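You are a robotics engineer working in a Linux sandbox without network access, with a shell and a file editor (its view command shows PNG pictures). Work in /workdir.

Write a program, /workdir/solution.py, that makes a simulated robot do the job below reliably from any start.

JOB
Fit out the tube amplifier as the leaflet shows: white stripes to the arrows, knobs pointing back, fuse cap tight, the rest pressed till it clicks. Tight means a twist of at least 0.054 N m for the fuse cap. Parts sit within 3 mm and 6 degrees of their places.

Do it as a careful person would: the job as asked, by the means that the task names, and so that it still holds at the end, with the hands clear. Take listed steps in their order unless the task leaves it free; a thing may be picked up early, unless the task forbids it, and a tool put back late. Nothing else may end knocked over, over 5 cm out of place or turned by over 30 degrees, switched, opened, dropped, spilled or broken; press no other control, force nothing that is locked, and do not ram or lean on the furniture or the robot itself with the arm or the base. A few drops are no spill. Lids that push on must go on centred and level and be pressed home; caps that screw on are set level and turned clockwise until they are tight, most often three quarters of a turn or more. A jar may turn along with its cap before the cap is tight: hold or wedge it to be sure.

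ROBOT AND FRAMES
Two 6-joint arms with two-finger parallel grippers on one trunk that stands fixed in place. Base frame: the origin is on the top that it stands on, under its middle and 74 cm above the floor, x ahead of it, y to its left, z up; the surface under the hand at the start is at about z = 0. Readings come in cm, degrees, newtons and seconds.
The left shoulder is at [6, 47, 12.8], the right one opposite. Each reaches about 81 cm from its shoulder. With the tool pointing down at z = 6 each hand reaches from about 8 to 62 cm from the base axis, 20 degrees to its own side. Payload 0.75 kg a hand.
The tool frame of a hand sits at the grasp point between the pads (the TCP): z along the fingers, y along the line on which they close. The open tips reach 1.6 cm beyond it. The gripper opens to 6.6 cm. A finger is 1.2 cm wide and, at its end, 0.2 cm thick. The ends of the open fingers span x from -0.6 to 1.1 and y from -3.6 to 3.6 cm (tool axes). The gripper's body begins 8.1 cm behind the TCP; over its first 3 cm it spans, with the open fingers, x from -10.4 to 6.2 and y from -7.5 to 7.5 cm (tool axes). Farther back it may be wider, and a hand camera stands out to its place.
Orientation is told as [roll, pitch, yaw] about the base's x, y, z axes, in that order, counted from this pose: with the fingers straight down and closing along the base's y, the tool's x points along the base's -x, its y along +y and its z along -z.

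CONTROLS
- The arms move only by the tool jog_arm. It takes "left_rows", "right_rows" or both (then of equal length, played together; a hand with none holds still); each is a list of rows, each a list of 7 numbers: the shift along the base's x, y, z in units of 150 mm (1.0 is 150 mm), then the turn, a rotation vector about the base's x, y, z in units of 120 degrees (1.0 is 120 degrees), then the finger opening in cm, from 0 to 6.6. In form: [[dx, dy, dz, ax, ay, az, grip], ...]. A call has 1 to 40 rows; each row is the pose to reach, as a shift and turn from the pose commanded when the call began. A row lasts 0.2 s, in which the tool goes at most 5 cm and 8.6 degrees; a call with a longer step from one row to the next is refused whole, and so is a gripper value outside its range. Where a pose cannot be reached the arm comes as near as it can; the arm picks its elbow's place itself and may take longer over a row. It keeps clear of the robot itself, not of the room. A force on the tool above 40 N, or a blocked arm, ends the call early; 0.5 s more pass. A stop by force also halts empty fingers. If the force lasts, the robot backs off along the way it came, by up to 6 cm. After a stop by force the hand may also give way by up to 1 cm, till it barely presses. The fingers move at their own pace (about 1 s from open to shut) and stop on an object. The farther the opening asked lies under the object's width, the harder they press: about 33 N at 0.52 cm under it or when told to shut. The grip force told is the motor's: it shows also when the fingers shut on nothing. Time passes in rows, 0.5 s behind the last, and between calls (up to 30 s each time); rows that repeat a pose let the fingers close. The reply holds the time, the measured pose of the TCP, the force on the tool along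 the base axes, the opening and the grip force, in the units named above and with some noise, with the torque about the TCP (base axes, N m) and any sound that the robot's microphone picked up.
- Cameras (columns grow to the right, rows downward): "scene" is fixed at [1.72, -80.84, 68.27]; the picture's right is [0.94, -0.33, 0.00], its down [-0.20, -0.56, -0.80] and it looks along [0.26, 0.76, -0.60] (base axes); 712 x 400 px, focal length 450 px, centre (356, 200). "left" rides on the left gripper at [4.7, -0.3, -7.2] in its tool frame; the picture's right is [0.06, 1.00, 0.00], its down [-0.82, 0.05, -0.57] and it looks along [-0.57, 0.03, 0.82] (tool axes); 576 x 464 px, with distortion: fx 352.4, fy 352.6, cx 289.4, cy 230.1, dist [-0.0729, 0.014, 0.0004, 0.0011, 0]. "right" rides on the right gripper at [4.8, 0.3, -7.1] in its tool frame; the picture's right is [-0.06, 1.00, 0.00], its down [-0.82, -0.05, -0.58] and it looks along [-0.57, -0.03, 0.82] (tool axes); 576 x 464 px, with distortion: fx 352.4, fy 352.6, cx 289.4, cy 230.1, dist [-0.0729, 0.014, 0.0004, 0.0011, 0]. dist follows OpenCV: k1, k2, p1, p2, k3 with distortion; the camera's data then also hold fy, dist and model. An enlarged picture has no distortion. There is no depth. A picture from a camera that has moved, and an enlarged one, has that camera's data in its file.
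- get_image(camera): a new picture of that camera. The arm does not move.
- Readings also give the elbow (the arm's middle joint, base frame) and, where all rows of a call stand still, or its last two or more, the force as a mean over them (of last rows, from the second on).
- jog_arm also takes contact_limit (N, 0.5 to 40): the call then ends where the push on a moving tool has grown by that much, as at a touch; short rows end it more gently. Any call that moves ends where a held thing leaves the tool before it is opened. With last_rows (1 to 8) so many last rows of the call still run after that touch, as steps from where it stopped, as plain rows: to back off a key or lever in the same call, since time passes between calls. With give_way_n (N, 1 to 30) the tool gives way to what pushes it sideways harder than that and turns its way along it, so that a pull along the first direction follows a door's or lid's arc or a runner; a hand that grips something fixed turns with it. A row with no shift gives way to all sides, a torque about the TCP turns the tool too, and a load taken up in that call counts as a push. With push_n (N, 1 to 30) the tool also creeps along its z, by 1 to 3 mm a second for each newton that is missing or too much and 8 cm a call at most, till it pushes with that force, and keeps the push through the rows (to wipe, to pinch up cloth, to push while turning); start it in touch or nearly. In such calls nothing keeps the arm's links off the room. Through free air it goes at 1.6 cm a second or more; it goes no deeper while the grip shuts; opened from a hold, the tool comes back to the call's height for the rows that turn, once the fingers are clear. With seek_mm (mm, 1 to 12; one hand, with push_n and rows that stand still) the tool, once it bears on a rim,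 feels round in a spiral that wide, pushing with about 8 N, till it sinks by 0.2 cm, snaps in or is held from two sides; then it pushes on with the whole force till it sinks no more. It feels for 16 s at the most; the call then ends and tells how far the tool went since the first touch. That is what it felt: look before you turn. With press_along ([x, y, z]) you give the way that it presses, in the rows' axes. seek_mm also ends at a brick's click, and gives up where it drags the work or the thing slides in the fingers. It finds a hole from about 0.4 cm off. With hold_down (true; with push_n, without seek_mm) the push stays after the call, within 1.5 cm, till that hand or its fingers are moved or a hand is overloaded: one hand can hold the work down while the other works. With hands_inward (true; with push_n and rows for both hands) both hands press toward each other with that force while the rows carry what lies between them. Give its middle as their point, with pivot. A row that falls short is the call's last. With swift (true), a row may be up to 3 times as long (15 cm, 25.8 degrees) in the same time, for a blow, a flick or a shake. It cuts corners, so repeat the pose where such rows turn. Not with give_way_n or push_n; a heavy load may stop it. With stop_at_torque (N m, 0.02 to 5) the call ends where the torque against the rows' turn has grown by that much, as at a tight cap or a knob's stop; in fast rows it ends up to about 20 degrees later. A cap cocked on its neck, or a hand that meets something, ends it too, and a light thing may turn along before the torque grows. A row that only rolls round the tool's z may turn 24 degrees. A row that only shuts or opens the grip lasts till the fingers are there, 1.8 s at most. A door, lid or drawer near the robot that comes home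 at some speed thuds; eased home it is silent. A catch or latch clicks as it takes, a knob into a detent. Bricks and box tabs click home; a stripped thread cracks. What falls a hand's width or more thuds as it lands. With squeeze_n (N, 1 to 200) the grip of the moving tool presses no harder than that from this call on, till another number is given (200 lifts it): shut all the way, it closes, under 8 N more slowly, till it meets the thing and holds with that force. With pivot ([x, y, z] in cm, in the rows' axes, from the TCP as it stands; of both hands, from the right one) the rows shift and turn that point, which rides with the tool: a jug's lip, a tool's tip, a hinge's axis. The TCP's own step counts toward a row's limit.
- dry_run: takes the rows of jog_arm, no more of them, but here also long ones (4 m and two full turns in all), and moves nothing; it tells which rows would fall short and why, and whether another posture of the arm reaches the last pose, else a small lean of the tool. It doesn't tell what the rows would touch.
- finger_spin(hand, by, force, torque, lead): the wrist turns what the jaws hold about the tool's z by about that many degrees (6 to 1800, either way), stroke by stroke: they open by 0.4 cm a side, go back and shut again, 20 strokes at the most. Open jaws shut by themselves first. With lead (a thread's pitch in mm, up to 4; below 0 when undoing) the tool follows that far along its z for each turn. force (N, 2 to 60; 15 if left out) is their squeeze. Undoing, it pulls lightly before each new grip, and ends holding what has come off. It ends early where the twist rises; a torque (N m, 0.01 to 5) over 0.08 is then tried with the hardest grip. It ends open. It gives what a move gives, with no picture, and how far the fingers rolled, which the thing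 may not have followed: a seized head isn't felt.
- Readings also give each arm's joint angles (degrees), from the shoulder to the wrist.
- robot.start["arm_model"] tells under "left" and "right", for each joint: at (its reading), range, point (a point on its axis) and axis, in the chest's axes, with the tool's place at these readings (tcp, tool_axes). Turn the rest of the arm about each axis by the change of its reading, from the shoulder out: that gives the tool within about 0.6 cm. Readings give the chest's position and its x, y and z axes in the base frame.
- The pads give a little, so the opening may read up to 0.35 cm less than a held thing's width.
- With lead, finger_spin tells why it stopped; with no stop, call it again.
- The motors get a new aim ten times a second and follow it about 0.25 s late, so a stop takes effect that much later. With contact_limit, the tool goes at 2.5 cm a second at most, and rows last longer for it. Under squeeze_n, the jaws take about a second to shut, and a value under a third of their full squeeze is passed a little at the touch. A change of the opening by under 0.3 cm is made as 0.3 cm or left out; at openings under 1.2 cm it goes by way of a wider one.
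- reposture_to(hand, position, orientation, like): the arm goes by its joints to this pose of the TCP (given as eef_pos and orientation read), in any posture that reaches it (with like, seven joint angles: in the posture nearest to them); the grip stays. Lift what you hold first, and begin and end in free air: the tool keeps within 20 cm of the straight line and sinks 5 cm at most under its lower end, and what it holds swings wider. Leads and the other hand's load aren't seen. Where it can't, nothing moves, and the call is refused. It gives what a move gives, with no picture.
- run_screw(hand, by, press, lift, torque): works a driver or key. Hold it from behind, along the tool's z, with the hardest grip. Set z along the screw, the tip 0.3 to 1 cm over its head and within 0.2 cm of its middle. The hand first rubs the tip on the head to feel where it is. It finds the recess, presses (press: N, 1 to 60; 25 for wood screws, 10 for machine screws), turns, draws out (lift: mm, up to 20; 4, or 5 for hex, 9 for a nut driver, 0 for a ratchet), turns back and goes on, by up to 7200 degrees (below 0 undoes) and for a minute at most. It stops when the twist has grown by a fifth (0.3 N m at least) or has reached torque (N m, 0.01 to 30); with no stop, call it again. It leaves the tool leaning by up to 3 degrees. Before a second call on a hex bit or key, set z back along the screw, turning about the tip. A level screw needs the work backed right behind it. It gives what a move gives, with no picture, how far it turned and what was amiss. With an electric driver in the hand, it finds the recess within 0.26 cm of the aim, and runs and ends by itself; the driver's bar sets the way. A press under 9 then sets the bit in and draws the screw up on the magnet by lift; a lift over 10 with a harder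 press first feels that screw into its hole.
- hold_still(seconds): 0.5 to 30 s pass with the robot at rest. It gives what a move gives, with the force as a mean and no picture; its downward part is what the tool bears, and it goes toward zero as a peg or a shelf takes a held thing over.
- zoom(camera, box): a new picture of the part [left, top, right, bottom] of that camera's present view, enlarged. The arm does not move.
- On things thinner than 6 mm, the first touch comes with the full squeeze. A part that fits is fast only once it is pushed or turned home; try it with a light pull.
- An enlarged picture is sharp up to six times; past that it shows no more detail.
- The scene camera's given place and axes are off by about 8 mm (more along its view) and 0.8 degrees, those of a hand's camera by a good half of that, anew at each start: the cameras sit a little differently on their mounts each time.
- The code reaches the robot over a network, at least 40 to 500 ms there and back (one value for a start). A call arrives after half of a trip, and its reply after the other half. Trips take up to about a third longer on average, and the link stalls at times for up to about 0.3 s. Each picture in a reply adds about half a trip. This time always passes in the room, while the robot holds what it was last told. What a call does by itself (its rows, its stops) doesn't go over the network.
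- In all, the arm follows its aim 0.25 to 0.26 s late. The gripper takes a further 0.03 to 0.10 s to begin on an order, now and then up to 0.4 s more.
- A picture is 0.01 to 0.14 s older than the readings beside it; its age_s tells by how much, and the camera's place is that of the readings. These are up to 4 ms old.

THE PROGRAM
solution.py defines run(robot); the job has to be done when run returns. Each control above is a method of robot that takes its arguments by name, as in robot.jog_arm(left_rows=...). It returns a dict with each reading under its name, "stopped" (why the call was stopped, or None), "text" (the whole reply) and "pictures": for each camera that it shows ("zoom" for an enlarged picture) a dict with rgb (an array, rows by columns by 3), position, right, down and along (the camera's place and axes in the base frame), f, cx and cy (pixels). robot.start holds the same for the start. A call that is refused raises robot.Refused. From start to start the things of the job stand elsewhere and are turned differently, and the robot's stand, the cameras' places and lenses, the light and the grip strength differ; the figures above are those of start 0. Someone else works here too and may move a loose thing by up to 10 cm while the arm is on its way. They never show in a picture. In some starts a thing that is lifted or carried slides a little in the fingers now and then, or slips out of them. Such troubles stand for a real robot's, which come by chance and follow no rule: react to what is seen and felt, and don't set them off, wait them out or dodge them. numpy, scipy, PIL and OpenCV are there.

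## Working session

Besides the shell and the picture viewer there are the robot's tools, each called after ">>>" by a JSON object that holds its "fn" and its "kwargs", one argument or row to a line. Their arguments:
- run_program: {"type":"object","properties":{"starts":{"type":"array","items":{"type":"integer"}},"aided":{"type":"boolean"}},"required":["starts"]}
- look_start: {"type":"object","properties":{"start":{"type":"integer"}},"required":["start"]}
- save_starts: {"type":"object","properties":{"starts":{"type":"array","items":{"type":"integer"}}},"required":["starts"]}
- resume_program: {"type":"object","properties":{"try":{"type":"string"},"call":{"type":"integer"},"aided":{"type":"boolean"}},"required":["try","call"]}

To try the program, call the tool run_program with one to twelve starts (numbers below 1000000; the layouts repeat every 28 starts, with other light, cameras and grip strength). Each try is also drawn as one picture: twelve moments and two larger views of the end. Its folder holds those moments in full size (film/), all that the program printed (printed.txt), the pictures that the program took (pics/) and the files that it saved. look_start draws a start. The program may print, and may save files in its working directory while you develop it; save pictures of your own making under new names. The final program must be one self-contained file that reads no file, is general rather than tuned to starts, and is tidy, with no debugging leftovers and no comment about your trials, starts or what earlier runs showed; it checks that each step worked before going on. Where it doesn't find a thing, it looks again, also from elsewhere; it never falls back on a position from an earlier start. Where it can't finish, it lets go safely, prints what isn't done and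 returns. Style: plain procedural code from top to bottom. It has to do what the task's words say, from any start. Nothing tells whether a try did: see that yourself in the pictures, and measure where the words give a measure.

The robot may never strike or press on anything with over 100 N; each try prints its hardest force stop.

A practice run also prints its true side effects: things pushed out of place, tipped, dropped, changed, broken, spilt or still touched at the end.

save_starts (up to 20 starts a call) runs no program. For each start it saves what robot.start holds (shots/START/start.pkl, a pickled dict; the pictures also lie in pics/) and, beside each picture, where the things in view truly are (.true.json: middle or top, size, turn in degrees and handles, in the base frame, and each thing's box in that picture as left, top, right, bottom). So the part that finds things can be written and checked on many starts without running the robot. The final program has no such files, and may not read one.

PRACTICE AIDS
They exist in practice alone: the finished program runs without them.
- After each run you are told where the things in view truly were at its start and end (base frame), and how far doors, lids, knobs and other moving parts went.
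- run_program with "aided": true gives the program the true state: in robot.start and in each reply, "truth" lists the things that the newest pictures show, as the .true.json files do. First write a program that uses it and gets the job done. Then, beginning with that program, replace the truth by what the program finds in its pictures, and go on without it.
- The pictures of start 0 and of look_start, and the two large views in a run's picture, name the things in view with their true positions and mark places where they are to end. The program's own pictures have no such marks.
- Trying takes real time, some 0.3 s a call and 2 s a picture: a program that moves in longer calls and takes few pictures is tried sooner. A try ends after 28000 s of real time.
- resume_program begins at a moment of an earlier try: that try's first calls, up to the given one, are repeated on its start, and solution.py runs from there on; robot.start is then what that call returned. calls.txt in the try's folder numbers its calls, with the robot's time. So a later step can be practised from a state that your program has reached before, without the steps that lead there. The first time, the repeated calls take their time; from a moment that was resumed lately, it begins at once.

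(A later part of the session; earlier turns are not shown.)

```bash
cd /workdir && cat src/05_chassis.py src/06_parts.py
```

```text
# ---------------------------------------------------------------- the chassis
# Its frame lies on the table under its middle, x along it and y towards the back, where the transformers are.

DECK = 5.2
SOCKET_TOP = DECK + 1.35
OCTAL_SOCKETS = [(10, 7), (12.8, 0), (-0.4, 0), (6, 0)]
PREAMP_SOCKETS = [(-12.8, 0), (-6.8, 0)]
SHAFTS = [(-11.5, -6.4), (-4, -6.4)]
FUSE_HOLDER, PILOT_POST = (11.2, -6.6), (4, -6.6)
LABELS = [('PREAMP', -12.85, -2.1, 0.73), ('PREAMP', -6.825, -2.1, 0.73), ('POWER', -0.42, -2.79, 0.83),
          ('POWER', 5.97, -2.79, 0.83), ('RECTIFIER', 12.75, -2.79, 0.75), ('FILTER', 9.98, 4.225, 0.825),
          ('VOLUME', -11.54, -8.99, 0.833), ('TONE', -4.025, -8.99, 0.833), ('PILOT', 3.985, -8.99, 0.833),
          ('FUSE', 11.19, -8.99, 0.833)]
LETTER_WIDTH = dict(A=72, C=72, E=66, F=61, I=27, L=61, M=83, N=72, O=77, P=66, R=72, S=66, T=61, U=72, V=66, W=94)
PLAN_SCALE = 20  # pixels per cm in the drawing of the deck


def lettering(word):
    """A word in bold capitals, 100 pixels to the em."""
    letters = []
    for letter in word:
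        image = cv2.putText(np.zeros((130, 130), np.uint8), letter, (15, 100), cv2.FONT_HERSHEY_SIMPLEX, 3, 255, 15)
        x, y, w, h = cv2.boundingRect(image)
        side = 1 if letter in 'ATVW' else 7 if letter == 'I' else 5
        letters.append(np.pad(cv2.resize(image[y:y + h, x:x + w], (LETTER_WIDTH[letter] - 2 * side, 69)),
                              ((0, 0), (side, side))))
    return cv2.GaussianBlur(np.hstack(letters), (0, 0), 3)


def draw_deck():
    """The light marks on the deck from above; columns run along x and rows against y."""
    size = (32 * PLAN_SCALE + 1, 20 * PLAN_SCALE + 1)
    plan = np.zeros(size[::-1], np.uint8)

    def pixel(points):
        return np.array(points) * [PLAN_SCALE, -PLAN_SCALE] + [16 * PLAN_SCALE, 10 * PLAN_SCALE]

    def fill(points, shade=255):
        cv2.fillConvexPoly(plan, (pixel(points) * 16).round().astype(np.int32), shade, cv2.LINE_AA, 4)

    def disc(centre, radius, shade):
        angles = np.arange(0, 360, 10) * DEG
        fill(np.add(centre, (radius - 0.03) * np.c_[np.cos(angles), np.sin(angles)]), shade)

    for word, x, y, em in LABELS:
        text, scale = lettering(word), em * PLAN_SCALE / 100
        place = np.c_[scale * np.eye(2), pixel((x, y)) - scale * (np.array(text.shape[::-1]) - 1) / 2]
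        np.maximum(plan, cv2.warpAffine(text, place, size), out=plan)
    for (x, y), angle in itertools.product(SHAFTS, range(-120, 121, 30)):
        half, near, far = (0.04, 1.87, 2.2) if angle else (0.09, 1.84, 2.59)
        tick = [(-half, near, 0), (half, near, 0), (half, far, 0), (-half, far, 0)]
        fill(apply(shift(x - 0.015, y, 0) @ turn(Z, angle * DEG), tick)[:, :2])
    for x, y in OCTAL_SOCKETS:
        fill([(x - 0.33, y - 2.36), (x + 0.33, y - 2.36), (x, y - 1.79)])
        disc((x, y), 1.64, 230)
        disc((x, y), 0.48, 0)
        for angle in (22.5 + 45 * np.arange(8)) * DEG:
            disc((x + 0.8725 * np.cos(angle), y + 0.8725 * np.sin(angle)), 0.137, 0)
    for centre in PREAMP_SOCKETS:
        disc(centre, 1.23, 130)
        disc(centre, 0.7, 0)
    return cv2.GaussianBlur(plan.astype(np.float32), (0, 0), 0.9)


def deck_marks(plan):
    """Pieces of the drawing that can be found again in pictures: their places and their patterns."""
    spots = [(x, y, DECK, 0.4 * em * len(word) if len(word) < 9 else 2.2, 0.4) for word, x, y, em in LABELS]
    spots += [(x, y, SOCKET_TOP, 1.15, 1.15) for x, y in OCTAL_SOCKETS]
    for x, y in SHAFTS:
        spots += [(x, y + 2.1, DECK, 1.35, 0.65), (x - 1.95, y, DECK, 0.45, 1.35), (x + 1.95, y, DECK, 0.45, 1.35)]
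    marks = []
    for x, y, z, half_x, half_y in spots:
        size = (2 * int(half_x * PLAN_SCALE) + 1, 2 * int(half_y * PLAN_SCALE) + 1)
        marks.append((np.array([x, y, z]), cv2.getRectSubPix(plan, size, ((16 + x) * PLAN_SCALE, (10 - y) * PLAN_SCALE))))
    return marks


def from_above(picture, image, plane, half_size, scale, pose=None):
    """The image as seen square on to a plane, and which of its pixels are in the picture."""
    columns, rows = np.meshgrid(np.arange(-half_size[0], half_size[0] + 1), np.arange(half_size[1], -half_size[1] - 1, -1))
    pixels = project(picture, apply(plane, np.stack([columns, rows, 0 * rows], -1) / scale), pose)
    return sample(image, pixels), inside(picture, pixels)


def peak(scores):
    """Highest score and its position (column, row), to a fraction of a pixel; None on the border."""
    row, column = np.unravel_index(scores.argmax(), scores.shape)
    if not (0 < row < scores.shape[0] - 1 and 0 < column < scores.shape[1] - 1):
        return scores.max(), None
    sides = np.array([scores[row, column - 1:column + 2], scores[row - 1:row + 2, column]])
    bend = np.minimum(sides[:, 0] - 2 * sides[:, 1] + sides[:, 2], -1e-9)
    return scores.max(), np.array([column, row]) + 0.5 * (sides[:, 0] - sides[:, 2]) / bend


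def match_marks(picture, camera, search):
    """Marks of the deck and the pixels at which they are seen, for a camera pose in the chassis frame."""
    grey = picture['rgb'].astype(np.float32).mean(2)
    reach = int(search * PLAN_SCALE)
    places, pixels = [], []
    for place, pattern in world['marks']:
        half = np.array(pattern.shape[::-1]) // 2 + reach
        if not inside(picture, project(picture, place, camera), -search * picture['f'] / 25):
            continue
        patch, seen = from_above(picture, grey, shift(*place), half, PLAN_SCALE, camera)
        scores = cv2.matchTemplate(patch, pattern, cv2.TM_CCOEFF_NORMED)
        scores[cv2.matchTemplate(1 - seen.astype(np.float32), np.ones_like(pattern), cv2.TM_CCORR) > 0.5] = 0
        score, at = peak(scores)
        if score > 0.62 and at is not None:
            places.append(place)
            pixels.append(project(picture, place + np.r_[(at - reach) * [1, -1], 0] / PLAN_SCALE, camera))
    return np.reshape(places, (-1, 3)), np.reshape(pixels, (-1, 2))


def fit_camera(picture, camera, places, pixels, doubt, noise):
    """The camera pose that explains the marks' pixels best, within a doubt (angle, distance) of the given one."""
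    scale = np.repeat(doubt, 3)
    step = solve(lambda s: (project(picture, places, camera @ nudge(s * scale)) - pixels).ravel() / noise, 6)[0]
    return camera @ nudge(step * scale)


def read_marks(picture, camera, searches=(2.5, 0.8, 0.3)):
    """Close in on the deck's marks from a rough camera pose: gives the pose, the marks and their pixels."""
    for search in searches:
        places, pixels = match_marks(picture, camera, search)
        if len(places) < 4:
            return None
        misses = pixels - project(picture, places, camera)
        agree = length(misses[:, None] - misses) < 0.04 * picture['f']
        agree = agree[agree.sum(1).argmax()]
        noise = (0.4 + search) * picture['f'] / 350
        camera = fit_camera(picture, camera, places[agree], pixels[agree], (3 * DEG, 2), noise)
    good = length(pixels - project(picture, places, camera)) < 1.2 * picture['f'] / 350
    return (camera, places[good], pixels[good]) if good.sum() >= 4 else None


def socket_discs(picture):
    """Places at which the picture shows something like the light disc of an octal socket."""
    scale, half, pose = 8, np.array([240, 240]), picture['pose']
    middle = pose[:3, 3] + pose[:3, Z] * (SOCKET_TOP - pose[Z, 3]) / min(pose[Z, Z], -0.3)
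    plane = shift(middle[X], middle[Y], SOCKET_TOP)
    view, seen = from_above(picture, picture['rgb'].astype(np.float32).mean(2), plane, half, scale)
    light = np.log(cv2.GaussianBlur(view, (0, 0), 1) + 10)
    angles = np.arange(0, 360, 30) * DEG
    rims = [[np.roll(light, (radius * scale * way).round().astype(int), (0, 1)) for radius in (1.25, 2.1)]
            for way in np.c_[np.cos(angles), np.sin(angles)]]
    scores = cv2.GaussianBlur(np.sort([inner - outer for inner, outer in rims], 0)[1] * seen, (0, 0), 1.5)
    rows, columns = np.nonzero((scores > 0.12) & (scores == cv2.dilate(scores, np.ones((21, 21)))))
    best = np.argsort(-scores[rows, columns])[:6]
    return middle[:2] + (np.c_[columns, rows][best] - half) * [1, -1] / scale


def guess_chassis(picture):
    """Chassis poses that put two or more sockets on discs in the picture, the likeliest first."""
    discs, sockets = socket_discs(picture), np.array(OCTAL_SOCKETS)
    guesses = []
    for (a, b), (c, d) in itertools.product(itertools.combinations(sockets, 2), itertools.permutations(discs, 2)):
        if abs(length(d - c) / length(b - a) - 1) < 0.12:
            pose = shift(*(c + d) / 2, 0) @ turn(Z, heading(d - c) - heading(b - a)) @ shift(*-(a + b) / 2, 0)
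            misses = length(apply(pose, np.c_[sockets, np.zeros(4)])[:, None, :2] - discs).min(1)
            guesses.append((np.minimum(misses, 1.5).sum(), pose))
    return [pose for _, pose in sorted(guesses, key=lambda guess: guess[0])]


def find_chassis(pictures):
    """The chassis' pose from whichever of the pictures shows most of its marks, or None."""
    best, most = None, 7
    for picture in pictures:
        for guess in guess_chassis(picture)[:4]:
            found = read_marks(picture, inverse(guess) @ picture['pose'])
            if found is not None and len(found[1]) > most:
                best, most = level(picture['pose'] @ inverse(found[0]) @ shift(0, 0, DECK)), len(found[1])
    return best


def level(pose):
    """The nearest pose that stands flat on the table."""
    return shift(pose[X, 3], pose[Y, 3], 0) @ turn(Z, heading(pose[:3, X]))


def calibrate(sightings):
    """Fit joint offsets, camera mounts, arm bases and the chassis' place to the marks seen; gives the misfit."""
    doubts = [np.array([1, 1, 1, 3, 3, 3]) * DEG, np.array([0.6 * DEG] * 3 + [0.35, 0.35, 0.8]),
              np.array([0.15 * DEG] * 3 + [0.1] * 3)]
    common_doubt, chassis_doubt = np.array([0.5 * DEG] * 2 + [0.5]), np.array([3 * DEG, 3, 3])
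    chassis = world['chassis']

    def adopt(values):
        roll, pitch, height = values[36:39] * common_doubt
        for hand, own in zip(HANDS, values[:36].reshape(2, 3, 6) * doubts):
            arm, shoulder = world[hand], shift(*SHOULDER[hand])
            arm['offset'], arm['mount'] = own[0], arm['told_mount'] @ nudge(own[1])
            arm['base'] = nudge([roll, pitch, 0, 0, 0, height]) @ shoulder @ nudge(own[2]) @ inverse(shoulder)
        yaw, x, y = values[39:] * chassis_doubt
        world['chassis'] = chassis @ shift(x, y, 0) @ turn(Z, yaw)

    def residuals(values):
        adopt(values)
        misses = []
        for hand in HANDS:
            own = [sighting for sighting in sightings if sighting[0]['hand'] == hand]
            cameras = inverse(world['chassis']) @ camera_pose(hand, np.reshape([p['q'] for p, _, _ in own], (-1, 6)))
            misses += [(project(picture, places, camera) - pixels).ravel() * 350 / picture['f'] / 0.4
                       for (picture, places, pixels), camera in zip(own, cameras)]
        return np.concatenate(misses)

    values = solve(residuals, 42, rounds=3, outlier=1e3)[0]
    values = solve(residuals, 42, rounds=4, start=values)[0]
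    return 0.4 * np.percentile(np.abs(residuals(values)), 90)


def chassis_solids(chassis):
    solids = [box(chassis @ shift(0, 0, DECK / 2), (16, 10, DECK / 2)),
              box(chassis @ shift(-11.1, 7, 5.3), (3.7, 2.7, 5.3)), box(chassis @ shift(-0.7, 6.9, 6), (4.8, 2.9, 6))]
    posts = [(spot, 1.65, SOCKET_TOP) for spot in OCTAL_SOCKETS] + [(spot, 1.25, DECK + 0.8) for spot in PREAMP_SOCKETS]
    posts += [(spot, 0.35, DECK + 1.55) for spot in SHAFTS] + [(FUSE_HOLDER, 0.7, DECK + 2.05), (PILOT_POST, 0.6, DECK + 1)]
    return solids + [cylinder(chassis @ shift(x, y, 0), radius, DECK, top) for (x, y), radius, top in posts]


# ---------------------------------------------------------------- the parts
# A part's frame lies in its seat, z up along its axis and x towards its white mark. Its outline runs
# from the bottom to the top as (height, radius, material of the stretch that begins there).

OCTAL_PLUG = [(-1.3, 0, None), (-1.3, 0.4, None), (-1.15, 0.98, None)]
OUTLINES = {
    'capacitor': OCTAL_PLUG + [(0, 0.98, 'black'), (0, 1.6, 'black'), (1.16, 1.6, 'blue'), (1.18, 1.73, 'blue'),
                               (6.75, 1.73, 'blue'), (7, 1.4, None), (7, 0, None)],
    'rectifier': OCTAL_PLUG + [(0, 0.98, 'brown'), (0, 1.64, 'brown'), (2.2, 1.64, 'glass'), (2.22, 1.5, 'glass'),
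                               (5.2, 2.17, 'glass'), (6.2, 2.17, 'glass'), (8.2, 1.57, 'glass'), (9.4, 1.53, 'glass'),
                               (10.15, 1.05, 'glass'), (10.6, 0, None)],
    'power': OCTAL_PLUG + [(0, 0.98, 'black'), (0, 1.64, 'black'), (1.95, 1.64, 'glass'), (1.97, 1.53, 'glass'),
                           (7.1, 1.55, 'glass'), (7.85, 1.05, 'glass'), (8.3, 0, None)],
    'preamp': [(-0.7, 0, None), (-0.7, 0.6, None), (0, 0.6, 'glass'), (0, 0.9, 'glass'), (0.2, 1.04, 'glass'),
               (3.9, 1.04, 'glass'), (4.25, 0.75, 'glass'), (4.6, 0.15, None), (4.9, 0.12, None), (4.9, 0, None)],
    'shield': [(0, 0, None), (0, 1.4, 'silver'), (6, 1.4, None), (6, 0, None)],
    'fuse': [(0, 0, 'silver'), (0, 0.3, 'silver'), (0.65, 0.31, 'glass'), (2.55, 0.31, 'silver'), (3.2, 0.3, 'silver'),
             (3.2, 0, None)],
    'cap': [(0, 0, 'black'), (0, 1.13, 'black'), (2.4, 1.13, 'black'), (2.58, 1.03, 'black'), (2.7, 0, None)],
    'jewel': [(0, 0, None), (0, 0.95, None), (1.1, 0.95, None), (1.1, 0.8, 'red'), (1.55, 0.67, 'red'), (1.83, 0.35, 'red'),
              (1.83, 0, None)],
    'knob': [(0, 0, 'maroon'), (0, 1.59, 'maroon'), (0.2, 1.59, 'maroon'), (0.55, 1.25, 'maroon'), (1.85, 1.12, 'maroon'),
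             (2, 1, 'maroon'), (2, 0, None)],
}
MARKS = {  # the white mark's middle line from (height, radius) to (height, radius), and its width
    'capacitor': ((0.25, 1.64), (0.95, 1.64), 0.4), 'rectifier': ((0.3, 1.68), (1.9, 1.68), 0.4),
    'power': ((0.3, 1.68), (1.7, 1.68), 0.4), 'knob': ((2.03, 0.45), (2.03, 1.15), 0.24),
}
JOBS = [('capacitor', OCTAL_SOCKETS[0], SOCKET_TOP), ('rectifier', OCTAL_SOCKETS[1], SOCKET_TOP),
        ('power', OCTAL_SOCKETS[2], SOCKET_TOP), ('power', OCTAL_SOCKETS[3], SOCKET_TOP),
        ('preamp', PREAMP_SOCKETS[0], DECK + 0.78), ('preamp', PREAMP_SOCKETS[1], DECK + 0.78),
        ('shield', PREAMP_SOCKETS[0], DECK + 0.1), ('shield', PREAMP_SOCKETS[1], DECK + 0.1),
        ('fuse', FUSE_HOLDER, DECK - 0.5), ('cap', FUSE_HOLDER, DECK + 0.9), ('jewel', PILOT_POST, DECK + 0.2),
        ('knob', SHAFTS[0], DECK + 0.3), ('knob', SHAFTS[1], DECK + 0.3)]
BLOCK_HALF, BLOCK_TOP = (9.5, 7.2), 2.0
LEAFLET_LEAN = 36 * DEG


def outline(kind):
    """Heights and radii of the corners of a part's outline."""
    return np.array([corner[:2] for corner in OUTLINES[kind]], float).T


def radius_at(kind, height):
    heights, radii = outline(kind)
    return np.interp(height, heights + 1e-6 * np.arange(len(heights)), radii)


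def middle_of(kind):
    return np.array([0, 0, outline(kind)[0][[0, -1]].mean()])


def size_of(kind):
    """Radius of the ball about the part's middle that holds it."""
    heights, radii = outline(kind)
    return np.hypot(heights - middle_of(kind)[Z], radii).max()


def part_solids(kind, pose):
    heights, radii = outline(kind)
    return [cylinder(pose, radii.max(), heights[0], heights[-1])]


def part_balls(kind):
    heights, radii = outline(kind)
    along = np.arange(heights[0] + 0.3, heights[-1], 0.5)
    radius = np.minimum(radius_at(kind, along), np.minimum(along - heights[0], heights[-1] - along) + 0.1)
    return np.c_[0 * along, 0 * along, along, radius]


def rest_poses(kind):
    """The ways in which a part can rest on a level top, its middle over the origin; upright comes first."""
    heights, radii = outline(kind)
    corners = np.c_[np.r_[radii, -radii], np.r_[heights, heights] - middle_of(kind)[Z]]
    tilts = np.arange(0, 181) * DEG
    rise = (corners @ [np.sin(tilts), -np.cos(tilts)]).max(0)
    padded = np.r_[rise[1], rise, rise[-2]]
    stable = (rise <= padded[:-2]) & (rise <= padded[2:])
    return shift(0, 0, rise[stable]) @ turn(Y, tilts[stable]) @ shift(*-middle_of(kind))


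def surface_of(kind):
    """Patches of a part's surface: their places, normals, areas and materials."""
    step = 0.2 + 0.1 * size_of(kind)
    patches = []
    for (low, inner, material), (high, outer, _) in zip(OUTLINES[kind], OUTLINES[kind][1:]):
        span = np.hypot(high - low, outer - inner)
        rings = int(round(span / step)) or int(span > 0.3)
        for share in (np.arange(rings) + 0.5) / max(rings, 1):
            height, radius = low + share * (high - low), inner + share * (outer - inner)
            count = int(2 * np.pi * radius / step) + 3
            for angle in (np.arange(count) + len(patches) % 3 / 3) * 2 * np.pi / count:
                out = np.array([np.cos(angle), np.sin(angle)])
                patches.append((np.r_[radius * out, height], np.r_[(high - low) * out, inner - outer] / span,
                                2 * np.pi * radius * span / rings / count, material))
    return patches


def pose_of(part):
    return part['pose'] if part['holder'] is None else tool_pose(part['holder']) @ part['in_tool']


def seat_of(job):
    """Where a part is to end: stripes to the front, pointers to the back."""
    kind, (x, y), height = job
    return world['chassis'] @ shift(x, y, height) @ turn(Z, (90 if kind == 'knob' else -90) * DEG)


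def turned_over(kind, pose):
    return pose @ shift(*middle_of(kind)) @ turn(X, np.pi) @ shift(*-middle_of(kind))
```

```bash
cd /workdir && cat src/07_finding.py src/08_fitting.py
```

```text
# ---------------------------------------------------------------- finding things by their colours
# A colour is told as log(red / green), log(green / blue) and log(brightness), each less that of the wood.

MATERIALS = {
    'ground': ((0, -0.015, -0.1), (0.045, 0.045, 0.3)),
    'block': ((0, -0.15, -0.43), (0.05, 0.05, 0.22)),
    'paper': ((-0.18, -0.22, -0.1), (0.07, 0.08, 0.5)),
    'blue': ((-0.42, -0.62, -0.28), (0.1, 0.12, 0.3)),
    'black': ((-0.12, -0.2, -0.7), (0.065, 0.075, 0.2)),
    'brown': ((0.19, -0.1, -0.32), (0.07, 0.07, 0.25)),
    'glass': ((-0.16, -0.22, -0.2), (0.055, 0.065, 0.2)),
    'silver': ((-0.2, -0.31, 0.28), (0.08, 0.11, 0.25)),
    'maroon': ((0.04, -0.2, -0.58), (0.06, 0.06, 0.25)),
    'red': ((0.75, -0.2, -0.45), (0.2, 0.1, 0.3)),
}
LAYER = {material: layer for layer, material in enumerate(MATERIALS)}


def colours(picture, blur=0.8):
    red, green, blue = cv2.split(np.log(cv2.GaussianBlur(picture['rgb'].astype(np.float32), (0, 0), blur) + 4))
    brightness = (red + green + blue) / 3
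    return cv2.merge([red - green, green - blue - 0.13 * brightness, brightness])


def learn_wood(hand, pictures):
    """Note the table's colour as this hand's camera shows it."""
    spots = np.c_[(*grid(np.arange(12, 45, 1.5), np.arange(-45, 45, 1.5), [0]),)]
    seen = []
    for picture in pictures:
        if picture['hand'] == hand:
            pixels = project(picture, spots)
            seen.append(sample(colours(picture), pixels[inside(picture, pixels)]))
    seen = np.vstack(seen)
    world[hand]['wood'] = np.median(seen[seen[:, 1] > np.percentile(seen[:, 1], 75)], 0)


def against_wood(picture):
    """The picture's colours less that of the wood in it."""
    image, wood = colours(picture), world[picture['hand']]['wood']
    some = image[::4, ::4].reshape(-1, 3)
    for reach in (0.15, 0.08):
        alike = length(some[:, :2] - wood[:2]) < reach
        wood = np.median(some[alike], 0) if alike.mean() > 0.02 else np.r_[wood[:2], np.median(some[:, 2])]
    return image - wood.astype(np.float32)


def solid_mask(picture, solid, grow=0.2):
    """Pixels covered by a box or a cylinder."""
    if solid['round']:
        angle, z = grid(np.arange(0, 360, 30) * DEG, np.linspace(-1, 1, 5))
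        corners = np.c_[np.cos(angle), np.sin(angle), z]
    else:
        corners = np.c_[(*grid(*[np.linspace(-1, 1, 5)] * 3),)]
    return outline_mask(picture, np.c_[apply(solid['pose'], corners * solid['half']), np.full(len(corners), grow)])


def weigh_colours(picture, hidden_by):
    """For each pixel and material, from -100 to 100, how much it looks like it; 0 where the view is blocked."""
    image = against_wood(picture)
    likeness = [np.exp(-0.5 * np.square((image - np.float32(mean)) / np.float32(spread)).sum(-1))
                for mean, spread in MATERIALS.values()]
    if 'block' in world:
        on_block = solid_mask(picture, block_solid(world['block']))
        likeness[0] = np.where(on_block, np.maximum(likeness[0], likeness[LAYER['block']]), likeness[0])
    rivals = [0.01] + [2 * likeness[0] + 0.02] * (len(likeness) - 1)
    evidence = np.stack([200 * own / (own + rival) - 100 for own, rival in zip(likeness, rivals)], -1).astype(np.int8)
    hidden = robot_mask(picture).copy()
    for solid in hidden_by:
        hidden |= solid_mask(picture, solid)
    hidden[[0, -1]] = hidden[:, [0, -1]] = True
    evidence[hidden] = 0
    return dict(picture, evidence=evidence, open=~hidden, solids=list(hidden_by))


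def pattern(patches, halo):
    """Patches as arrays, with a halo of bare ground at the given distance round the outline."""
    places, normals, areas, materials = (np.array(column) for column in zip(*patches))
    known = np.array([material is not None for material in materials])
    around = np.arange(len(places) if halo else 0)
    layers = np.array([LAYER[material] for material in materials[known]] + [LAYER['ground']] * len(around))
    return {'places': np.float32(np.vstack([places[known], (places + halo * normals)[around]])),
            'normals': np.float32(np.vstack([normals[known], normals[around]])),
            'areas': np.float32(np.r_[areas[known], areas[around]]),
            'layers': layers, 'halo': np.arange(len(layers)) >= known.sum()}


def agreement(model, poses, views):
    """For each pose, from -1 to 1, how well the views bear out a pattern; it tends to 0 where little is seen."""
    total, seen, best_seen = np.zeros((3, len(poses), 2))
    sides = np.float32(np.c_[model['layers'] > 0, model['layers'] == 0])
    for view in views:
        near = np.flatnonzero(inside(view, project(view, poses[:, :3, 3]), -model.get('reach', 30)))
        for some in np.array_split(near, len(near) // 1000 + 1):
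            local = np.float32(inverse(view['pose']) @ poses[some])
            places = apply(local, model['places']).astype(np.float32)
            facing = -(unit(places) * (model['normals'] @ np.swapaxes(local[:, :3, :3], 1, 2))).sum(-1)
            weight = model['areas'] * np.where(model['halo'], np.maximum(1 - 3 * np.abs(facing), 0), np.maximum(facing, 0))
            whole = weight @ sides + 1e-9
            pixels = np.clip(project(view, places, np.eye(4, dtype=np.float32)) + 0.5, 0, np.array(view['open'].shape[::-1]) - 1)
            columns, rows = np.moveaxis(pixels.astype(int), -1, 0)
            total[some] += (weight * view['evidence'][rows, columns, model['layers']]) @ sides / whole / 100
            share = (weight * view['open'][rows, columns]) @ sides / whole
            seen[some] += share
            best_seen[some] = np.maximum(best_seen[some], share)
    return np.sort(total / (seen + 0.15) * np.minimum(best_seen / model.get('least_seen', (0.9, 0.6)), 1), 1) @ [0.7, 0.3]


def best_pose(model, poses, views, middle=(0, 0, 0), step=0.5):
    """The best of the poses after sliding and turning it on its top for a better fit, and its agreement."""
    if len(poses) == 0:
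        return None, -1
    poses = poses[np.argsort(-agreement(model, poses, views))[:6]]
    for spread in step * 0.65 ** np.arange(6):
        poses = poses[np.arange(120) % len(poses)]
        x, y, spin = RANDOM.normal(0, spread, (3, len(poses))) * (np.arange(len(poses)) >= 6)
        centre = apply(poses, middle).T
        poses = shift(centre[X] + x, centre[Y] + y, 0) @ turn(Z, spin * 0.2 / step * 0.5) @ shift(-centre[X], -centre[Y], 0) @ poses
        scores = agreement(model, poses, views)
        poses = poses[np.argsort(-scores)[:6]]
    return poses[0], scores.max()


def placed(spots, headings):
    """Poses at each of the spots, turned to each of the headings."""
    return (shift(*spots.T)[:, None] @ turn(Z, headings)).reshape(-1, 4, 4)


def block_solid(pose):
    return box(pose @ shift(0, 0, BLOCK_TOP / 2), (*BLOCK_HALF, BLOCK_TOP / 2))


def find_block(views):
    up = (0, 0, 1)
    patches = [((x, y, BLOCK_TOP), up, 1, 'block') if abs(x) < BLOCK_HALF[X] and abs(y) < BLOCK_HALF[Y] else ((x, y, 0), up, 1, 'ground')
               for x, y in zip(*grid(np.r_[-10.4, np.linspace(-9.1, 9.1, 9), 10.4], np.r_[-8.1, np.linspace(-6.8, 6.8, 7), 8.1]))]
    model = dict(pattern(patches, 0), reach=100)
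    spots = np.c_[(*grid(np.arange(8, 58, 2), np.arange(-50, 51, 2), [0]),)]
    spots = spots[standing_out(spots + (0, 0, BLOCK_TOP), views, ['block']) > 0]
    return best_pose(model, placed(spots, np.arange(0, 180, 12) * DEG), views, step=1.0)


def find_leaflet(views):
    """The pose of the leaflet's lower edge, and its agreement."""
    up, sheet = (0, 0, 1), turn(Y, LEAFLET_LEAN)
    patches = [(apply(sheet, (0, y, z)), -sheet[:3, X], 1, 'paper') for y, z in zip(*grid(np.linspace(-20, 20, 15), (0.6, 2, 5)))]
    patches += [((x, y, 0), up, 1, 'ground') for x, y in zip(*grid((-0.7, -2), np.linspace(-20, 20, 15)))]
    patches += [((x, y, 0), up, 1, 'ground') for x, y in zip(*grid((0, 0.5), (-26, -24, -22, 22, 24, 26)))]
    spots = np.c_[(*grid(np.arange(34, 68), np.arange(-27, 28, 3), [0]),)]
    return best_pose(dict(pattern(patches, 0), reach=200, least_seen=0.3), placed(spots, np.arange(-15, 16, 3) * DEG), views, step=1.0)


def standing_out(spots, views, materials):
    """For each spot, from -1 to 1, how much the views show one of the materials there."""
    total, seen = np.zeros(len(spots)), np.zeros(len(spots))
    for view in views:
        columns, rows = np.clip(project(view, spots) + 0.5, 0, np.array(view['open'].shape[::-1]) - 1).astype(int).T
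        total += view['evidence'][rows, columns][:, [LAYER[material] for material in materials]].max(1) / 100
        seen += view['open'][rows, columns]
    return total / (seen + 0.25)


def find_resting(kind, views, spots):
    """The likeliest pose of a part that rests over one of the spots, and its agreement."""
    model, found = pattern(surface_of(kind), 0.55), []
    materials = {corner[2] for corner in OUTLINES[kind]} - {None}
    spots = spots[gap_at(spots + (0, 0, 0.5), views[0]['solids']) > 0.3]
    on_block = distance_to(block_solid(world['block']), spots + (0, 0, 1)) < 0
    tops = spots + np.outer(on_block, (0, 0, BLOCK_TOP))
    for rest, tops in [(rest, tops) for rest in rest_poses(kind)] + [(np.eye(4), tops[on_block])]:
        tops = tops[standing_out(tops + apply(rest, middle_of(kind)), views, materials) > 0.05]
        lying = abs(rest[Z, Z]) < 0.99
        found.append(best_pose(model, placed(tops, np.arange(0, 360, 15 if lying else 360) * DEG) @ rest, views, middle_of(kind)))
    usual = np.array([pose is not None and (pose[Z, Z] > 0.99) == (size_of(kind) < 2.5) for pose, _ in found])
    return found[np.argmax([score for _, score in found] + 0.1 * usual)]


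# ---------------------------------------------------------------- measuring parts by their edges

EDGE_STEP = 0.02  # cm between the samples across an edge


def contour(kind, eye):
    """Points on the edges that a part shows to an eye, and the edges' directions, all in the part's frame."""
    corners, points, ways = OUTLINES[kind], [], []
    heights, radii = outline(kind)
    normals = unit(np.c_[np.diff(heights), -np.diff(radii)])
    aside, bearing, step = length(eye[:2]), heading(eye), 0.07 * size_of(kind)

    def add(height, radius, angle, rise, widen, around):
        out = np.c_[np.cos(angle), np.sin(angle), 0 * angle]
        points.append(np.reshape(radius, (-1, 1)) * out + np.outer(height, (0, 0, 1)))
        ways.append(widen * out + around * np.cross((0, 0, 1), out) + (0, 0, rise))

    limits = (normals[:, 0] * radii[:-1] + normals[:, 1] * (heights[:-1] - eye[Z])) / aside
    for i in np.flatnonzero(heights[:-1] >= 0):
        (outward, upward), span = normals[i], np.hypot(heights[i + 1] - heights[i], radii[i + 1] - radii[i])
        if abs(limits[i]) < outward and span > 0.3:
            count = int(span / step) + 1
            share, side = grid((np.arange(count) + 0.5) / count, (-1, 1))
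            add(heights[i] + share * span * outward, radii[i] - share * span * upward,
                bearing + side * np.arccos(limits[i] / outward), outward, -upward, 0)
        if i > 0 and heights[i - 1] >= 0:
            angle = np.linspace(0, 2 * np.pi, int(2 * np.pi * radii[i] / step) + 1)[1:]
            before, after = (normals[i - 1:i + 1, :1] * np.cos(angle) > limits[i - 1:i + 1, None])
            sharp = normals[i - 1] @ normals[i] < 0.5 or corners[i - 1][2] != corners[i][2]
            angle = angle[(before != after) | (before & sharp)]
            add(np.full(len(angle), heights[i]), radii[i], bearing + angle, 0, 0, 1)
    points, ways = np.vstack(points), np.vstack(ways)
    rays = points[:, None] + unit(eye - points)[:, None] * np.arange(0.2, 2 * size_of(kind), 0.2)[:, None]
    buried = (length(rays[..., :2]) < radius_at(kind, rays[..., Z]) - 0.04) & (rays[..., Z] > 0) & (rays[..., Z] < heights[-1] - 0.02)
    return points[~buried.any(1)], ways[~buried.any(1)]


def in_sight(picture, points, solids=()):
    """Which of the points the picture shows, with neither the robot's fingers nor a solid in front of them."""
    eye = picture['pose'][:3, 3]
    sight, far = unit(points - eye), length(points - eye)
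    seen = inside(picture, project(picture, points), 4)
    for hand, (q, width) in picture['stance'].items():
        balls = carry(tool_pose(hand, q), finger_balls(width, dense=True)) if hand == picture['hand'] else np.vstack(
            [carry(tool_pose(hand, q), finger_balls(width, dense=True)), arm_balls(hand, q, width)])
        along = sight @ (balls[:, :3] - eye).T
        aside = np.sqrt(np.maximum(np.square(balls[:, :3] - eye).sum(1) - along ** 2, 0))
        seen &= ~((aside < balls[:, 3] + 0.12) & (along > 0) & (along < far[:, None] + 0.5 * balls[:, 3])).any(1)
    rays = points[:, None] - sight[:, None] * np.arange(0.5, 16, 0.7)[:, None]
    return seen & (gap_at(rays, solids).min(1) > 0.05)


def edge_profiles(kind, pose, picture, reach, solids):
    """Across each edge point: how much it looks like an edge at each offset, and how offsets follow the pose."""
    points, ways = contour(kind, apply(inverse(pose), picture['pose'][:3, 3]))
    points, ways = apply(pose, points), ways @ pose[:3, :3].T
    seen = in_sight(picture, points, solids)
    points, ways = points[seen], ways[seen]
    sight = unit(points - picture['pose'][:3, 3])
    across = unit(np.cross(ways, sight))
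    offsets, sideways = np.arange(-reach, reach + 1) * EDGE_STEP, np.linspace(-0.08, 0.08, 5)
    places = points[:, None, None] + offsets[:, None, None] * across[:, None, None] + sideways[:, None] * np.cross(sight, across)[:, None, None]
    profiles = sample(colours(picture) / np.float32([0.4, 0.5, 1]), project(picture, places)).mean(2)
    slope = length(np.gradient(cv2.GaussianBlur(profiles, (7, 1), 1.2), axis=1)) / EDGE_STEP if len(points) else profiles[..., 0]
    slope = np.maximum(slope - 0.3 * cv2.blur(slope, (15, 1)), 0) if len(points) else slope
    return slope / (slope + 0.6), np.c_[np.cross(points - apply(pose, middle_of(kind)), across), across] / EDGE_STEP


def fit_edges(kind, pose, pictures, freedom, solids=()):
    """The pose that lays a part's edges best on those in the pictures, and how well they lie (0 to 1).

    Each row of `freedom` is one standard deviation of a way in which the pose may be off: a rotation
    vector about the part's middle and a shift, in base axes.
    """
    values, centre = np.zeros(len(freedom)), shift(*apply(pose, middle_of(kind)))

    def moved(values):
        return centre @ nudge(values @ freedom) @ inverse(centre) @ pose

    for spreads, reach in (((1, 0.6, 0.35, 0.2), 50), ((0.25, 0.15, 0.09, 0.05, 0.03), 20)):
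        found = [edge_profiles(kind, moved(values), picture, reach, solids) for picture in pictures]
        strength, follow_pose = np.vstack([f[0] for f in found]), np.vstack([f[1] for f in found]) @ freedom.T
        if len(strength) < 12:
            return pose, 0.0
        best, lines = np.zeros((1, len(values))), np.arange(len(strength))
        for spread in spreads:
            steps = best[np.arange(1500) % len(best)] + RANDOM.normal(0, spread, (1500, len(values))) * RANDOM.uniform(0, 1, (1500, 1)) ** 0.5
            smooth = cv2.GaussianBlur(strength, (31, 1), 0.5 + 2.5 * spread)
            scores = smooth[lines, np.clip(steps @ follow_pose.T + reach + 0.5, 0, 2 * reach).astype(int)].mean(1)
            best = steps[np.argsort(0.003 * np.square(values + steps).sum(1) - scores)[:20]]
        values = values + best[:5].mean(0)
    return moved(values), scores.max()


def free_on_top(doubt):
    """How the pose of a part that rests on a top may be off."""
    return np.diag([1 * DEG, 1 * DEG, doubt * 12 * DEG, doubt, doubt, 0.04])


def free_in_fingers(tool, doubt):
    """How the pose of a held part may be off: mostly by a slide or a swing between the pads."""
    return np.diag([1.5 * DEG, doubt * 20 * DEG, 1.5 * DEG, doubt, min(doubt, 0.12), doubt]) @ np.kron(np.eye(2), tool[:3, :3].T)


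def find_mark(kind, pose, pictures, solids=()):
    """The angle about the part's axis at which the pictures show its white mark, or None."""
    (low, inner), (high, outer), width = MARKS[kind]
    angles, share, across = np.arange(360) * DEG, np.linspace(0, 1, 7), np.array([-0.85, -0.3, 0, 0.3, 0.85]) * width
    line = np.stack(np.broadcast_arrays((inner + share * (outer - inner))[:, None], across, (low + share * (high - low))[:, None]), -1)
    frames = pose @ turn(Z, angles)
    points = apply(frames, line.reshape(-1, 3)).reshape(360, 7, 5, 3)
    normals = frames[:, :3, :3] @ unit(np.array([high - low, 0, inner - outer]) * (1 if high > low else -1))
    total, weights = np.zeros(360), np.zeros(360)
    for picture in pictures:
        light = sample(colours(picture)[..., 2], project(picture, points))
        contrast = np.median(light[..., 1:4].min(-1) - light[..., ::4].max(-1), 1)
        facing = (normals * unit(picture['pose'][:3, 3] - points[:, 3, 2])).sum(1)
        weight = np.clip(facing - 0.25, 0, 0.4) * in_sight(picture, points[:, 3, 2], solids)
        total, weights = total + weight * contrast, weights + weight
    contrast = total / (weights + 0.05)
    if contrast.max() < 0.25:
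        return None
    near = (contrast > 0.5 * contrast.max()) & (np.abs(wrap(angles - angles[contrast.argmax()])) < 12 * DEG)
    return np.angle((contrast * np.exp(1j * angles))[near].sum())


def copper_stem(pose, pictures):
    """How plainly the pictures show the copper stem in the lower third of a preamp tube."""
    plain = []
    for picture in pictures:
        across = unit(np.cross(pose[:3, Z], picture['pose'][:3, 3] - pose[:3, 3]))
        points = apply(pose, np.outer(np.linspace(0.3, 1, 8), (0, 0, 1))) + np.linspace(-0.2, 0.2, 21)[:, None, None] * across
        redness = sample(colours(picture)[..., 0], project(picture, points)).mean(1)
        plain.append(redness.max() - np.median(redness))
    return np.mean(plain)


def small_hole(pose, pictures):
    """Above 0 where the pictures show a shield's small hole at its top, below 0 where it is at its bottom."""
    angles, vote = np.arange(0, 360, 15) * DEG, 0
    for picture, (height, way) in itertools.product(pictures, ((0, -1), (6, 1))):
        facing = way * pose[:3, Z] @ unit(picture['pose'][:3, 3] - apply(pose, (0, 0, height)))
        rings = apply(pose, [[(r * np.cos(a), r * np.sin(a), height) for a in angles] for r in (0.35, 0.75, 1.1)])
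        if facing > 0.3 and in_sight(picture, rings[1], standing_solids()).mean() > 0.8:
            shades = sample(colours(picture) / np.float32([0.4, 0.5, 1]), project(picture, rings))
            at_rim, beyond = length(np.median(np.diff(shades, axis=0), 1))
            vote += way * np.clip(at_rim - beyond - 0.12, -0.12, 0.12)
    return vote
```

```bash
cd /workdir && cat src/09_setup.py src/10_looking.py
```

```text
# ---------------------------------------------------------------- getting ready

def begin(robot):
    """Start from the robot's own figures and from a table on which anything may stand."""
    world.clear()
    world.update(robot=robot, parts=[], grasps={}, passes={}, marks=deck_marks(draw_deck()))
    world['fixtures'] = [box(shift(32, 0, 7), (26, 45, 7)), leaflet_solid(shift(40, 0, 0), 45)]
    for hand in HANDS:
        world[hand] = dict(base=np.eye(4), fingers=np.eye(4), offset=np.zeros(6), lead=np.zeros(6), strain=np.zeros(6),
                           grip=OPEN, lens=robot.start['pictures'][hand])
    take_readings(robot.start)
    for hand in HANDS:
        arm = world[hand]
        arm['mount'] = arm['told_mount'] = inverse(tool_pose(hand)) @ told_camera_pose(arm['lens'])


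def leaflet_solid(foot, half_width):
    """The leaning leaflet, from the pose of its lower edge (x pointing away from the robot)."""
    return box(foot @ turn(Y, LEAFLET_LEAN) @ shift(1, 0, 16), (1, half_width, 16.5))


def look_down_on(hand, target, distance):
    """Bring a hand's camera over a place, as squarely as it can."""
    slant, azimuth, roll, nearer = grid(np.arange(0, 41, 10) * DEG, np.arange(0, 360, 45) * DEG, np.arange(0, 360, 20) * DEG, (0, 7))
    index, q = viewpoints(hand, cameras_looking(target, distance - nearer, slant, azimuth, roll))
    if len(index) == 0:
        raise Setback(f'the {hand} camera cannot get over {np.round(target)}')
    travel(hand, q[np.argmin(8 * slant[index] + 0.5 * nearer[index] + length(q - world[hand]['q']) + length(q - REST))])


def photograph_table(hand):
    side = np.sign(SHOULDER[hand][Y])
    pictures = []
    for x, y in ((24, 42), (46, 36), (46, 10), (26, 20), (26, 2), (6, 4), (8, 22), (16, 32)):
        look_down_on(hand, (x, side * y, 0), 37)
        pictures.append(take_picture(hand))
    travel(hand, REST)
    return pictures


def photograph_chassis(hand, count=8):
    """Pictures of the deck in postures that differ as much as they can."""
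    slant, azimuth, roll, distance = RANDOM.uniform((0, 0, 0, 22), (52 * DEG, 2 * np.pi, 2 * np.pi, 36), (4000, 4)).T
    target = apply(world['chassis'], (0, -3, DECK))
    cameras = cameras_looking(target, distance, slant, azimuth, roll)
    cameras = cameras[apply(inverse(world['chassis']), cameras[:, :3, 3])[:, Y] < 8]
    q = viewpoints(hand, cameras, margin=3)[1]
    q = q[(joint_margin(q) > 6 * DEG) & (q[:, 4] > 25 * DEG)]
    weights, chosen = np.array([3, 2, 1.5, 1, 1.5, 0.7]), [q[0]]
    while len(chosen) < count:
        chosen.append(q[length((q[:, None] - chosen) * weights).min(1).argmax()])
    pictures = []
    while chosen:
        travel(hand, chosen.pop(length(np.array(chosen) - world[hand]['q']).argmin()))
        pictures.append(take_picture(hand))
    travel(hand, REST)
    return pictures


def sightings_in(pictures):
    found = [(picture, read_marks(picture, inverse(world['chassis']) @ picture['pose'])) for picture in pictures]
    return [(picture, marks[1], marks[2]) for picture, marks in found if marks is not None]


def find_fingertips(hand, pictures):
    """Move the hand's tool frame to where its camera shows the middle between the open fingers."""
    arm = world[hand]
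    image = np.percentile([picture['rgb'].mean(2) for picture in pictures], 75, axis=0).astype(np.float32)

    def edge(x, y, places, way):
        points = np.stack(np.broadcast_arrays(x, y, FINGER_TIP), -1)
        light = cv2.GaussianBlur(sample(image, project(arm['lens'], points, arm['mount'])).mean(1), (0, 0), 3).ravel()
        return places[(way * np.gradient(light)).argmax()]

    xs, ys, tips = np.arange(0.3, 1.4, 0.01), np.arange(2.8, 3.8, 0.01), []
    for side in (-1, 1):
        y = side * edge(np.linspace(0.25, 0.5, 6), side * ys[:, None], ys, -1)
        tips.append((edge(xs[:, None], y + side * np.linspace(0.1, 0.25, 6), xs, 1) - 0.7, y, 0))
    arm['fingers'] = shift(*np.mean(tips, 0))
    arm['mount'] = inverse(arm['fingers']) @ arm['mount']


def calibrate_on_chassis(overview):
    """Find the chassis and calibrate both arms on it; the overview pictures get their true poses."""
    world['chassis'] = find_chassis([p for p in overview if abs(p['pose'][Y, 3]) < 28 and p['pose'][X, 3] > 15])
    if world['chassis'] is None:
        raise Setback('the chassis is not to be seen')
    pictures = photograph_chassis('left') + photograph_chassis('right') + overview
    for _ in range(2):
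        sightings = sightings_in(pictures)
        misfit = calibrate(sightings)
        for picture in pictures:
            picture['pose'] = camera_pose(picture['hand'], picture['q'])
    for hand in HANDS:
        find_fingertips(hand, [picture for picture in pictures if picture['hand'] == hand])
        learn_wood(hand, overview)
    print(f'calibrated on {len(sightings)} pictures to {misfit:.2f} px')
    return pictures


# ---------------------------------------------------------------- looking for parts

TABLE_SPOTS = np.c_[(*grid(np.arange(-4, 66, 0.7), np.arange(-55, 55, 0.7), [0]),)]
SEARCH_ORDER = ('capacitor', 'rectifier', 'power', 'shield', 'preamp', 'jewel', 'knob', 'cap')  # the plainest first


def new_part(kind, pose):
    return {'kind': kind, 'pose': pose, 'holder': None, 'in_tool': None, 'fitted': False}


def standing_solids():
    """What hides the table: the robot's stand, the chassis with what is on it, and the leaflet."""
    fitted = [solid for part in world['parts'] if part['fitted'] for solid in part_solids(part['kind'], part['pose'])]
    return robot_stand() + chassis_solids(world['chassis']) + fitted + [leaflet_solid(world['leaflet'] @ shift(-0.5, 0, 0), 23.5)]


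def survey(pictures):
    """Find the leaflet, the block and all the parts that are still loose."""
    views = [weigh_colours(picture, robot_stand() + chassis_solids(world['chassis'])) for picture in pictures]
    (leaflet, leaflet_fit), (block, block_fit) = find_leaflet(views), find_block(views)
    if min(leaflet_fit, block_fit) < 0.3:
        raise Setback('the leaflet or the block is not to be seen')
    world.update(leaflet=leaflet, block=block, parts=[part for part in world['parts'] if part['fitted']])
    world['fixtures'] = chassis_solids(world['chassis']) + [leaflet_solid(leaflet, 22), block_solid(block)]
    missing = [kind for kind, _, _ in JOBS]
    for part in world['parts']:
        missing.remove(part['kind'])
    views = [weigh_colours(picture, standing_solids()) for picture in pictures]
    for kind in sorted(set(missing) - {'fuse'}, key=SEARCH_ORDER.index):
        for _ in range(missing.count(kind)):
            pose, fit = find_resting(kind, views, TABLE_SPOTS)
            if fit > 0.35:
                world['parts'].append(new_part(kind, pose))
                for view in views:
                    covered = outline_mask(view, carry(pose, part_balls(kind)), 0.3)
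                    view['evidence'][covered], view['open'][covered] = 0, False
                    view['solids'] += part_solids(kind, pose)
    if 'fuse' in missing:
        ends = block @ shift([-7.6, 7.6], 0, 0.4)
        world['parts'].append(new_part('fuse', ends[length(ends[:, :3, 3]).argmin()]))


def direction(slant, azimuth):
    return np.stack(np.broadcast_arrays(np.sin(slant) * np.cos(azimuth), np.sin(slant) * np.sin(azimuth), np.cos(slant)), -1)


def view_part(hand, part, wished, earlier=(), border=1.0):
    """An enlarged picture of a part from as near to one of the wished directions as can be, unlike the earlier ones."""
    kind, pose = part['kind'], pose_of(part)
    target, balls = apply(pose, middle_of(kind)), arm_balls(OTHER[hand])
    slant, azimuth, distance = grid(np.arange(0, 101, 10) * DEG, np.arange(0, 360, 15) * DEG, (19, 26, 36))
    ways = direction(slant, azimuth)
    heights = np.linspace(max(outline(kind)[0][0], 0), outline(kind)[0][-1], 6)
    points = apply(pose, np.outer(heights, (0, 0, 1)))
    sights = unit((target + ways * distance[:, None])[:, None] - points)
    along = ((balls[:, :3] - points[:, None]) * sights[:, :, None]).sum(-1)
    aside = np.square(balls[:, :3] - points[:, None]).sum(-1) - along ** 2
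    blocked = ((aside < np.square(balls[:, 3] + 0.5)) & (along > 0.3) & (along < distance[:, None, None])).any(-1)
    rays = points[:, None] + sights[:, :, None] * np.arange(1.5, 20)[:, None]
    blocked |= gap_at(rays, surroundings(without=[part])).min(-1) < 0.6
    cost = 2.5 * angle_between(ways[:, None], np.reshape(wished, (-1, 3))).min(1) + 4 * blocked.mean(1) + 0.03 * distance
    for picture in earlier:
        cost += 10 * np.maximum(np.abs(ways @ unit(picture['pose'][:3, 3] - target)) - 0.55, 0)
    eye, roll = grid(np.arange(len(ways)), np.arange(0, 360, 30) * DEG)
    q, ok = joints_for(hand, cameras_looking(target, distance[eye], slant[eye], azimuth[eye], roll) @ inverse(world[hand]['mount']))
    q = q[ok][np.argsort((cost[eye] + 0.15 * length(q - world[hand]['q']))[ok])]
    for some in np.array_split(q, len(q) // 150 + 1):
        for goal in some[clearance(hand, some, surroundings(), OPEN) > 2][:2]:
            way = find_way(hand, world[hand]['q'], goal)
            if way is not None:
                follow(hand, way)
                return take_picture(hand, target, size_of(kind) + border)
    raise Setback(f'the {hand} camera cannot get a view of the {kind}')


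def rest(hand):
    """Take an empty hand out of the way, with its fingers open."""
    if np.abs(world[hand]['q'] - REST).max() > 5 * DEG:
        travel(hand, REST)
    if world[hand]['grip'] < OPEN:
        set_fingers(hand, OPEN)


def ring_of_directions(slant, pose=np.eye(4)):
    return direction(slant, np.arange(0, 360, 10) * DEG) @ pose[:3, :3].T


def measure_resting(part, hand):
    """Look closely at a part that rests somewhere: whether it is still there, just how it lies, where its mark is."""
    kind, solids = part['kind'], surroundings(without=[part])
    lying = abs(part['pose'][Z, Z]) < 0.9
    pictures = [view_part(hand, part, ring_of_directions(0 if lying else 35 * DEG), border=2.5)]
    ends = np.array([part['pose'][:3, Z], -part['pose'][:3, Z]])
    wished = unit(ends + (0, 0, 1)) if kind == 'shield' and lying else ring_of_directions(45 * DEG)
    pictures.append(view_part(hand, part, wished, pictures, border=2.5))
    guesses = [shift(x, y, 0) @ part['pose'] for x, y in zip(*grid((-0.5, 0, 0.5), (-0.5, 0, 0.5)))] if kind == 'fuse' else []
    if kind != 'fuse':
        neighbours = [s for other in world['parts'] if other is not part for s in part_solids(other['kind'], other['pose'])]
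        views = [weigh_colours(picture, standing_solids() + neighbours) for picture in pictures]
        near = length(TABLE_SPOTS[:, :2] - apply(part['pose'], middle_of(kind))[:2]) < 2.2
        pose, fit = find_resting(kind, views, TABLE_SPOTS[near])
        if fit < 0.3:
            raise Setback(f'the {kind} is no longer where it was seen')
        guesses = [pose, turned_over(kind, pose)] if kind == 'preamp' and lying else [pose]
    fits = [fit_edges(kind, guess, pictures, free_on_top(0.25), solids) for guess in guesses]
    pose, fit = max(fits, key=lambda found: found[1] + (copper_stem(found[0], pictures) if kind == 'preamp' else 0))
    if kind == 'shield' and small_hole(pose, pictures) < 0:
        pose = turned_over(kind, pose)
    part['pose'] = pose
    for _ in range(3 if kind in MARKS else 0):
        angle = find_mark(kind, pose, pictures, solids)
        if angle is not None:
            part['pose'] = pose @ turn(Z, angle)
            break
        pictures.append(view_part(hand, part, unit(np.outer((-1, 1), pose[:3, Y]) + (0, 0, 0.8)) if lying else ring_of_directions(55 * DEG), pictures))
    return fit


def measure_held(part):
    """Have the free hand's camera look at a held part, and note how it sits in the fingers."""
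    kind, holder = part['kind'], part['holder']
    hand, pose, solids = OTHER[holder], pose_of(part), surroundings()
    if world[hand]['grip'] < OPEN:
        set_fingers(hand, OPEN)
    slant = (45 if kind == 'knob' else 80) * DEG
    wished = direction(slant, np.array([-35, 35]) * DEG) @ pose[:3, :3].T if kind in MARKS else ring_of_directions(slant, pose)
    pictures = [view_part(hand, part, wished)]
    pictures.append(view_part(hand, part, ring_of_directions(slant, pose), pictures))
    pictures.append(take_picture(holder, apply(pose, middle_of(kind)), size_of(kind) + 1))
    tool = tool_pose(holder)
    for picture in pictures:
        picture['pose'] = tool @ inverse(tool_pose(holder, picture['stance'][holder][0])) @ picture['pose']
    for doubt in (0.25, 0.25, 0.6, 0.6):
        pose, fit = fit_edges(kind, pose_of(part), pictures, free_in_fingers(tool, doubt), solids)
        if fit > 0.6:
            break
    angle = find_mark(kind, pose, pictures, solids) if kind in MARKS else None
    part['in_tool'] = inverse(tool) @ pose @ turn(Z, angle or 0)
    return round(float(fit), 2), angle and round(float(angle / DEG), 1)
```

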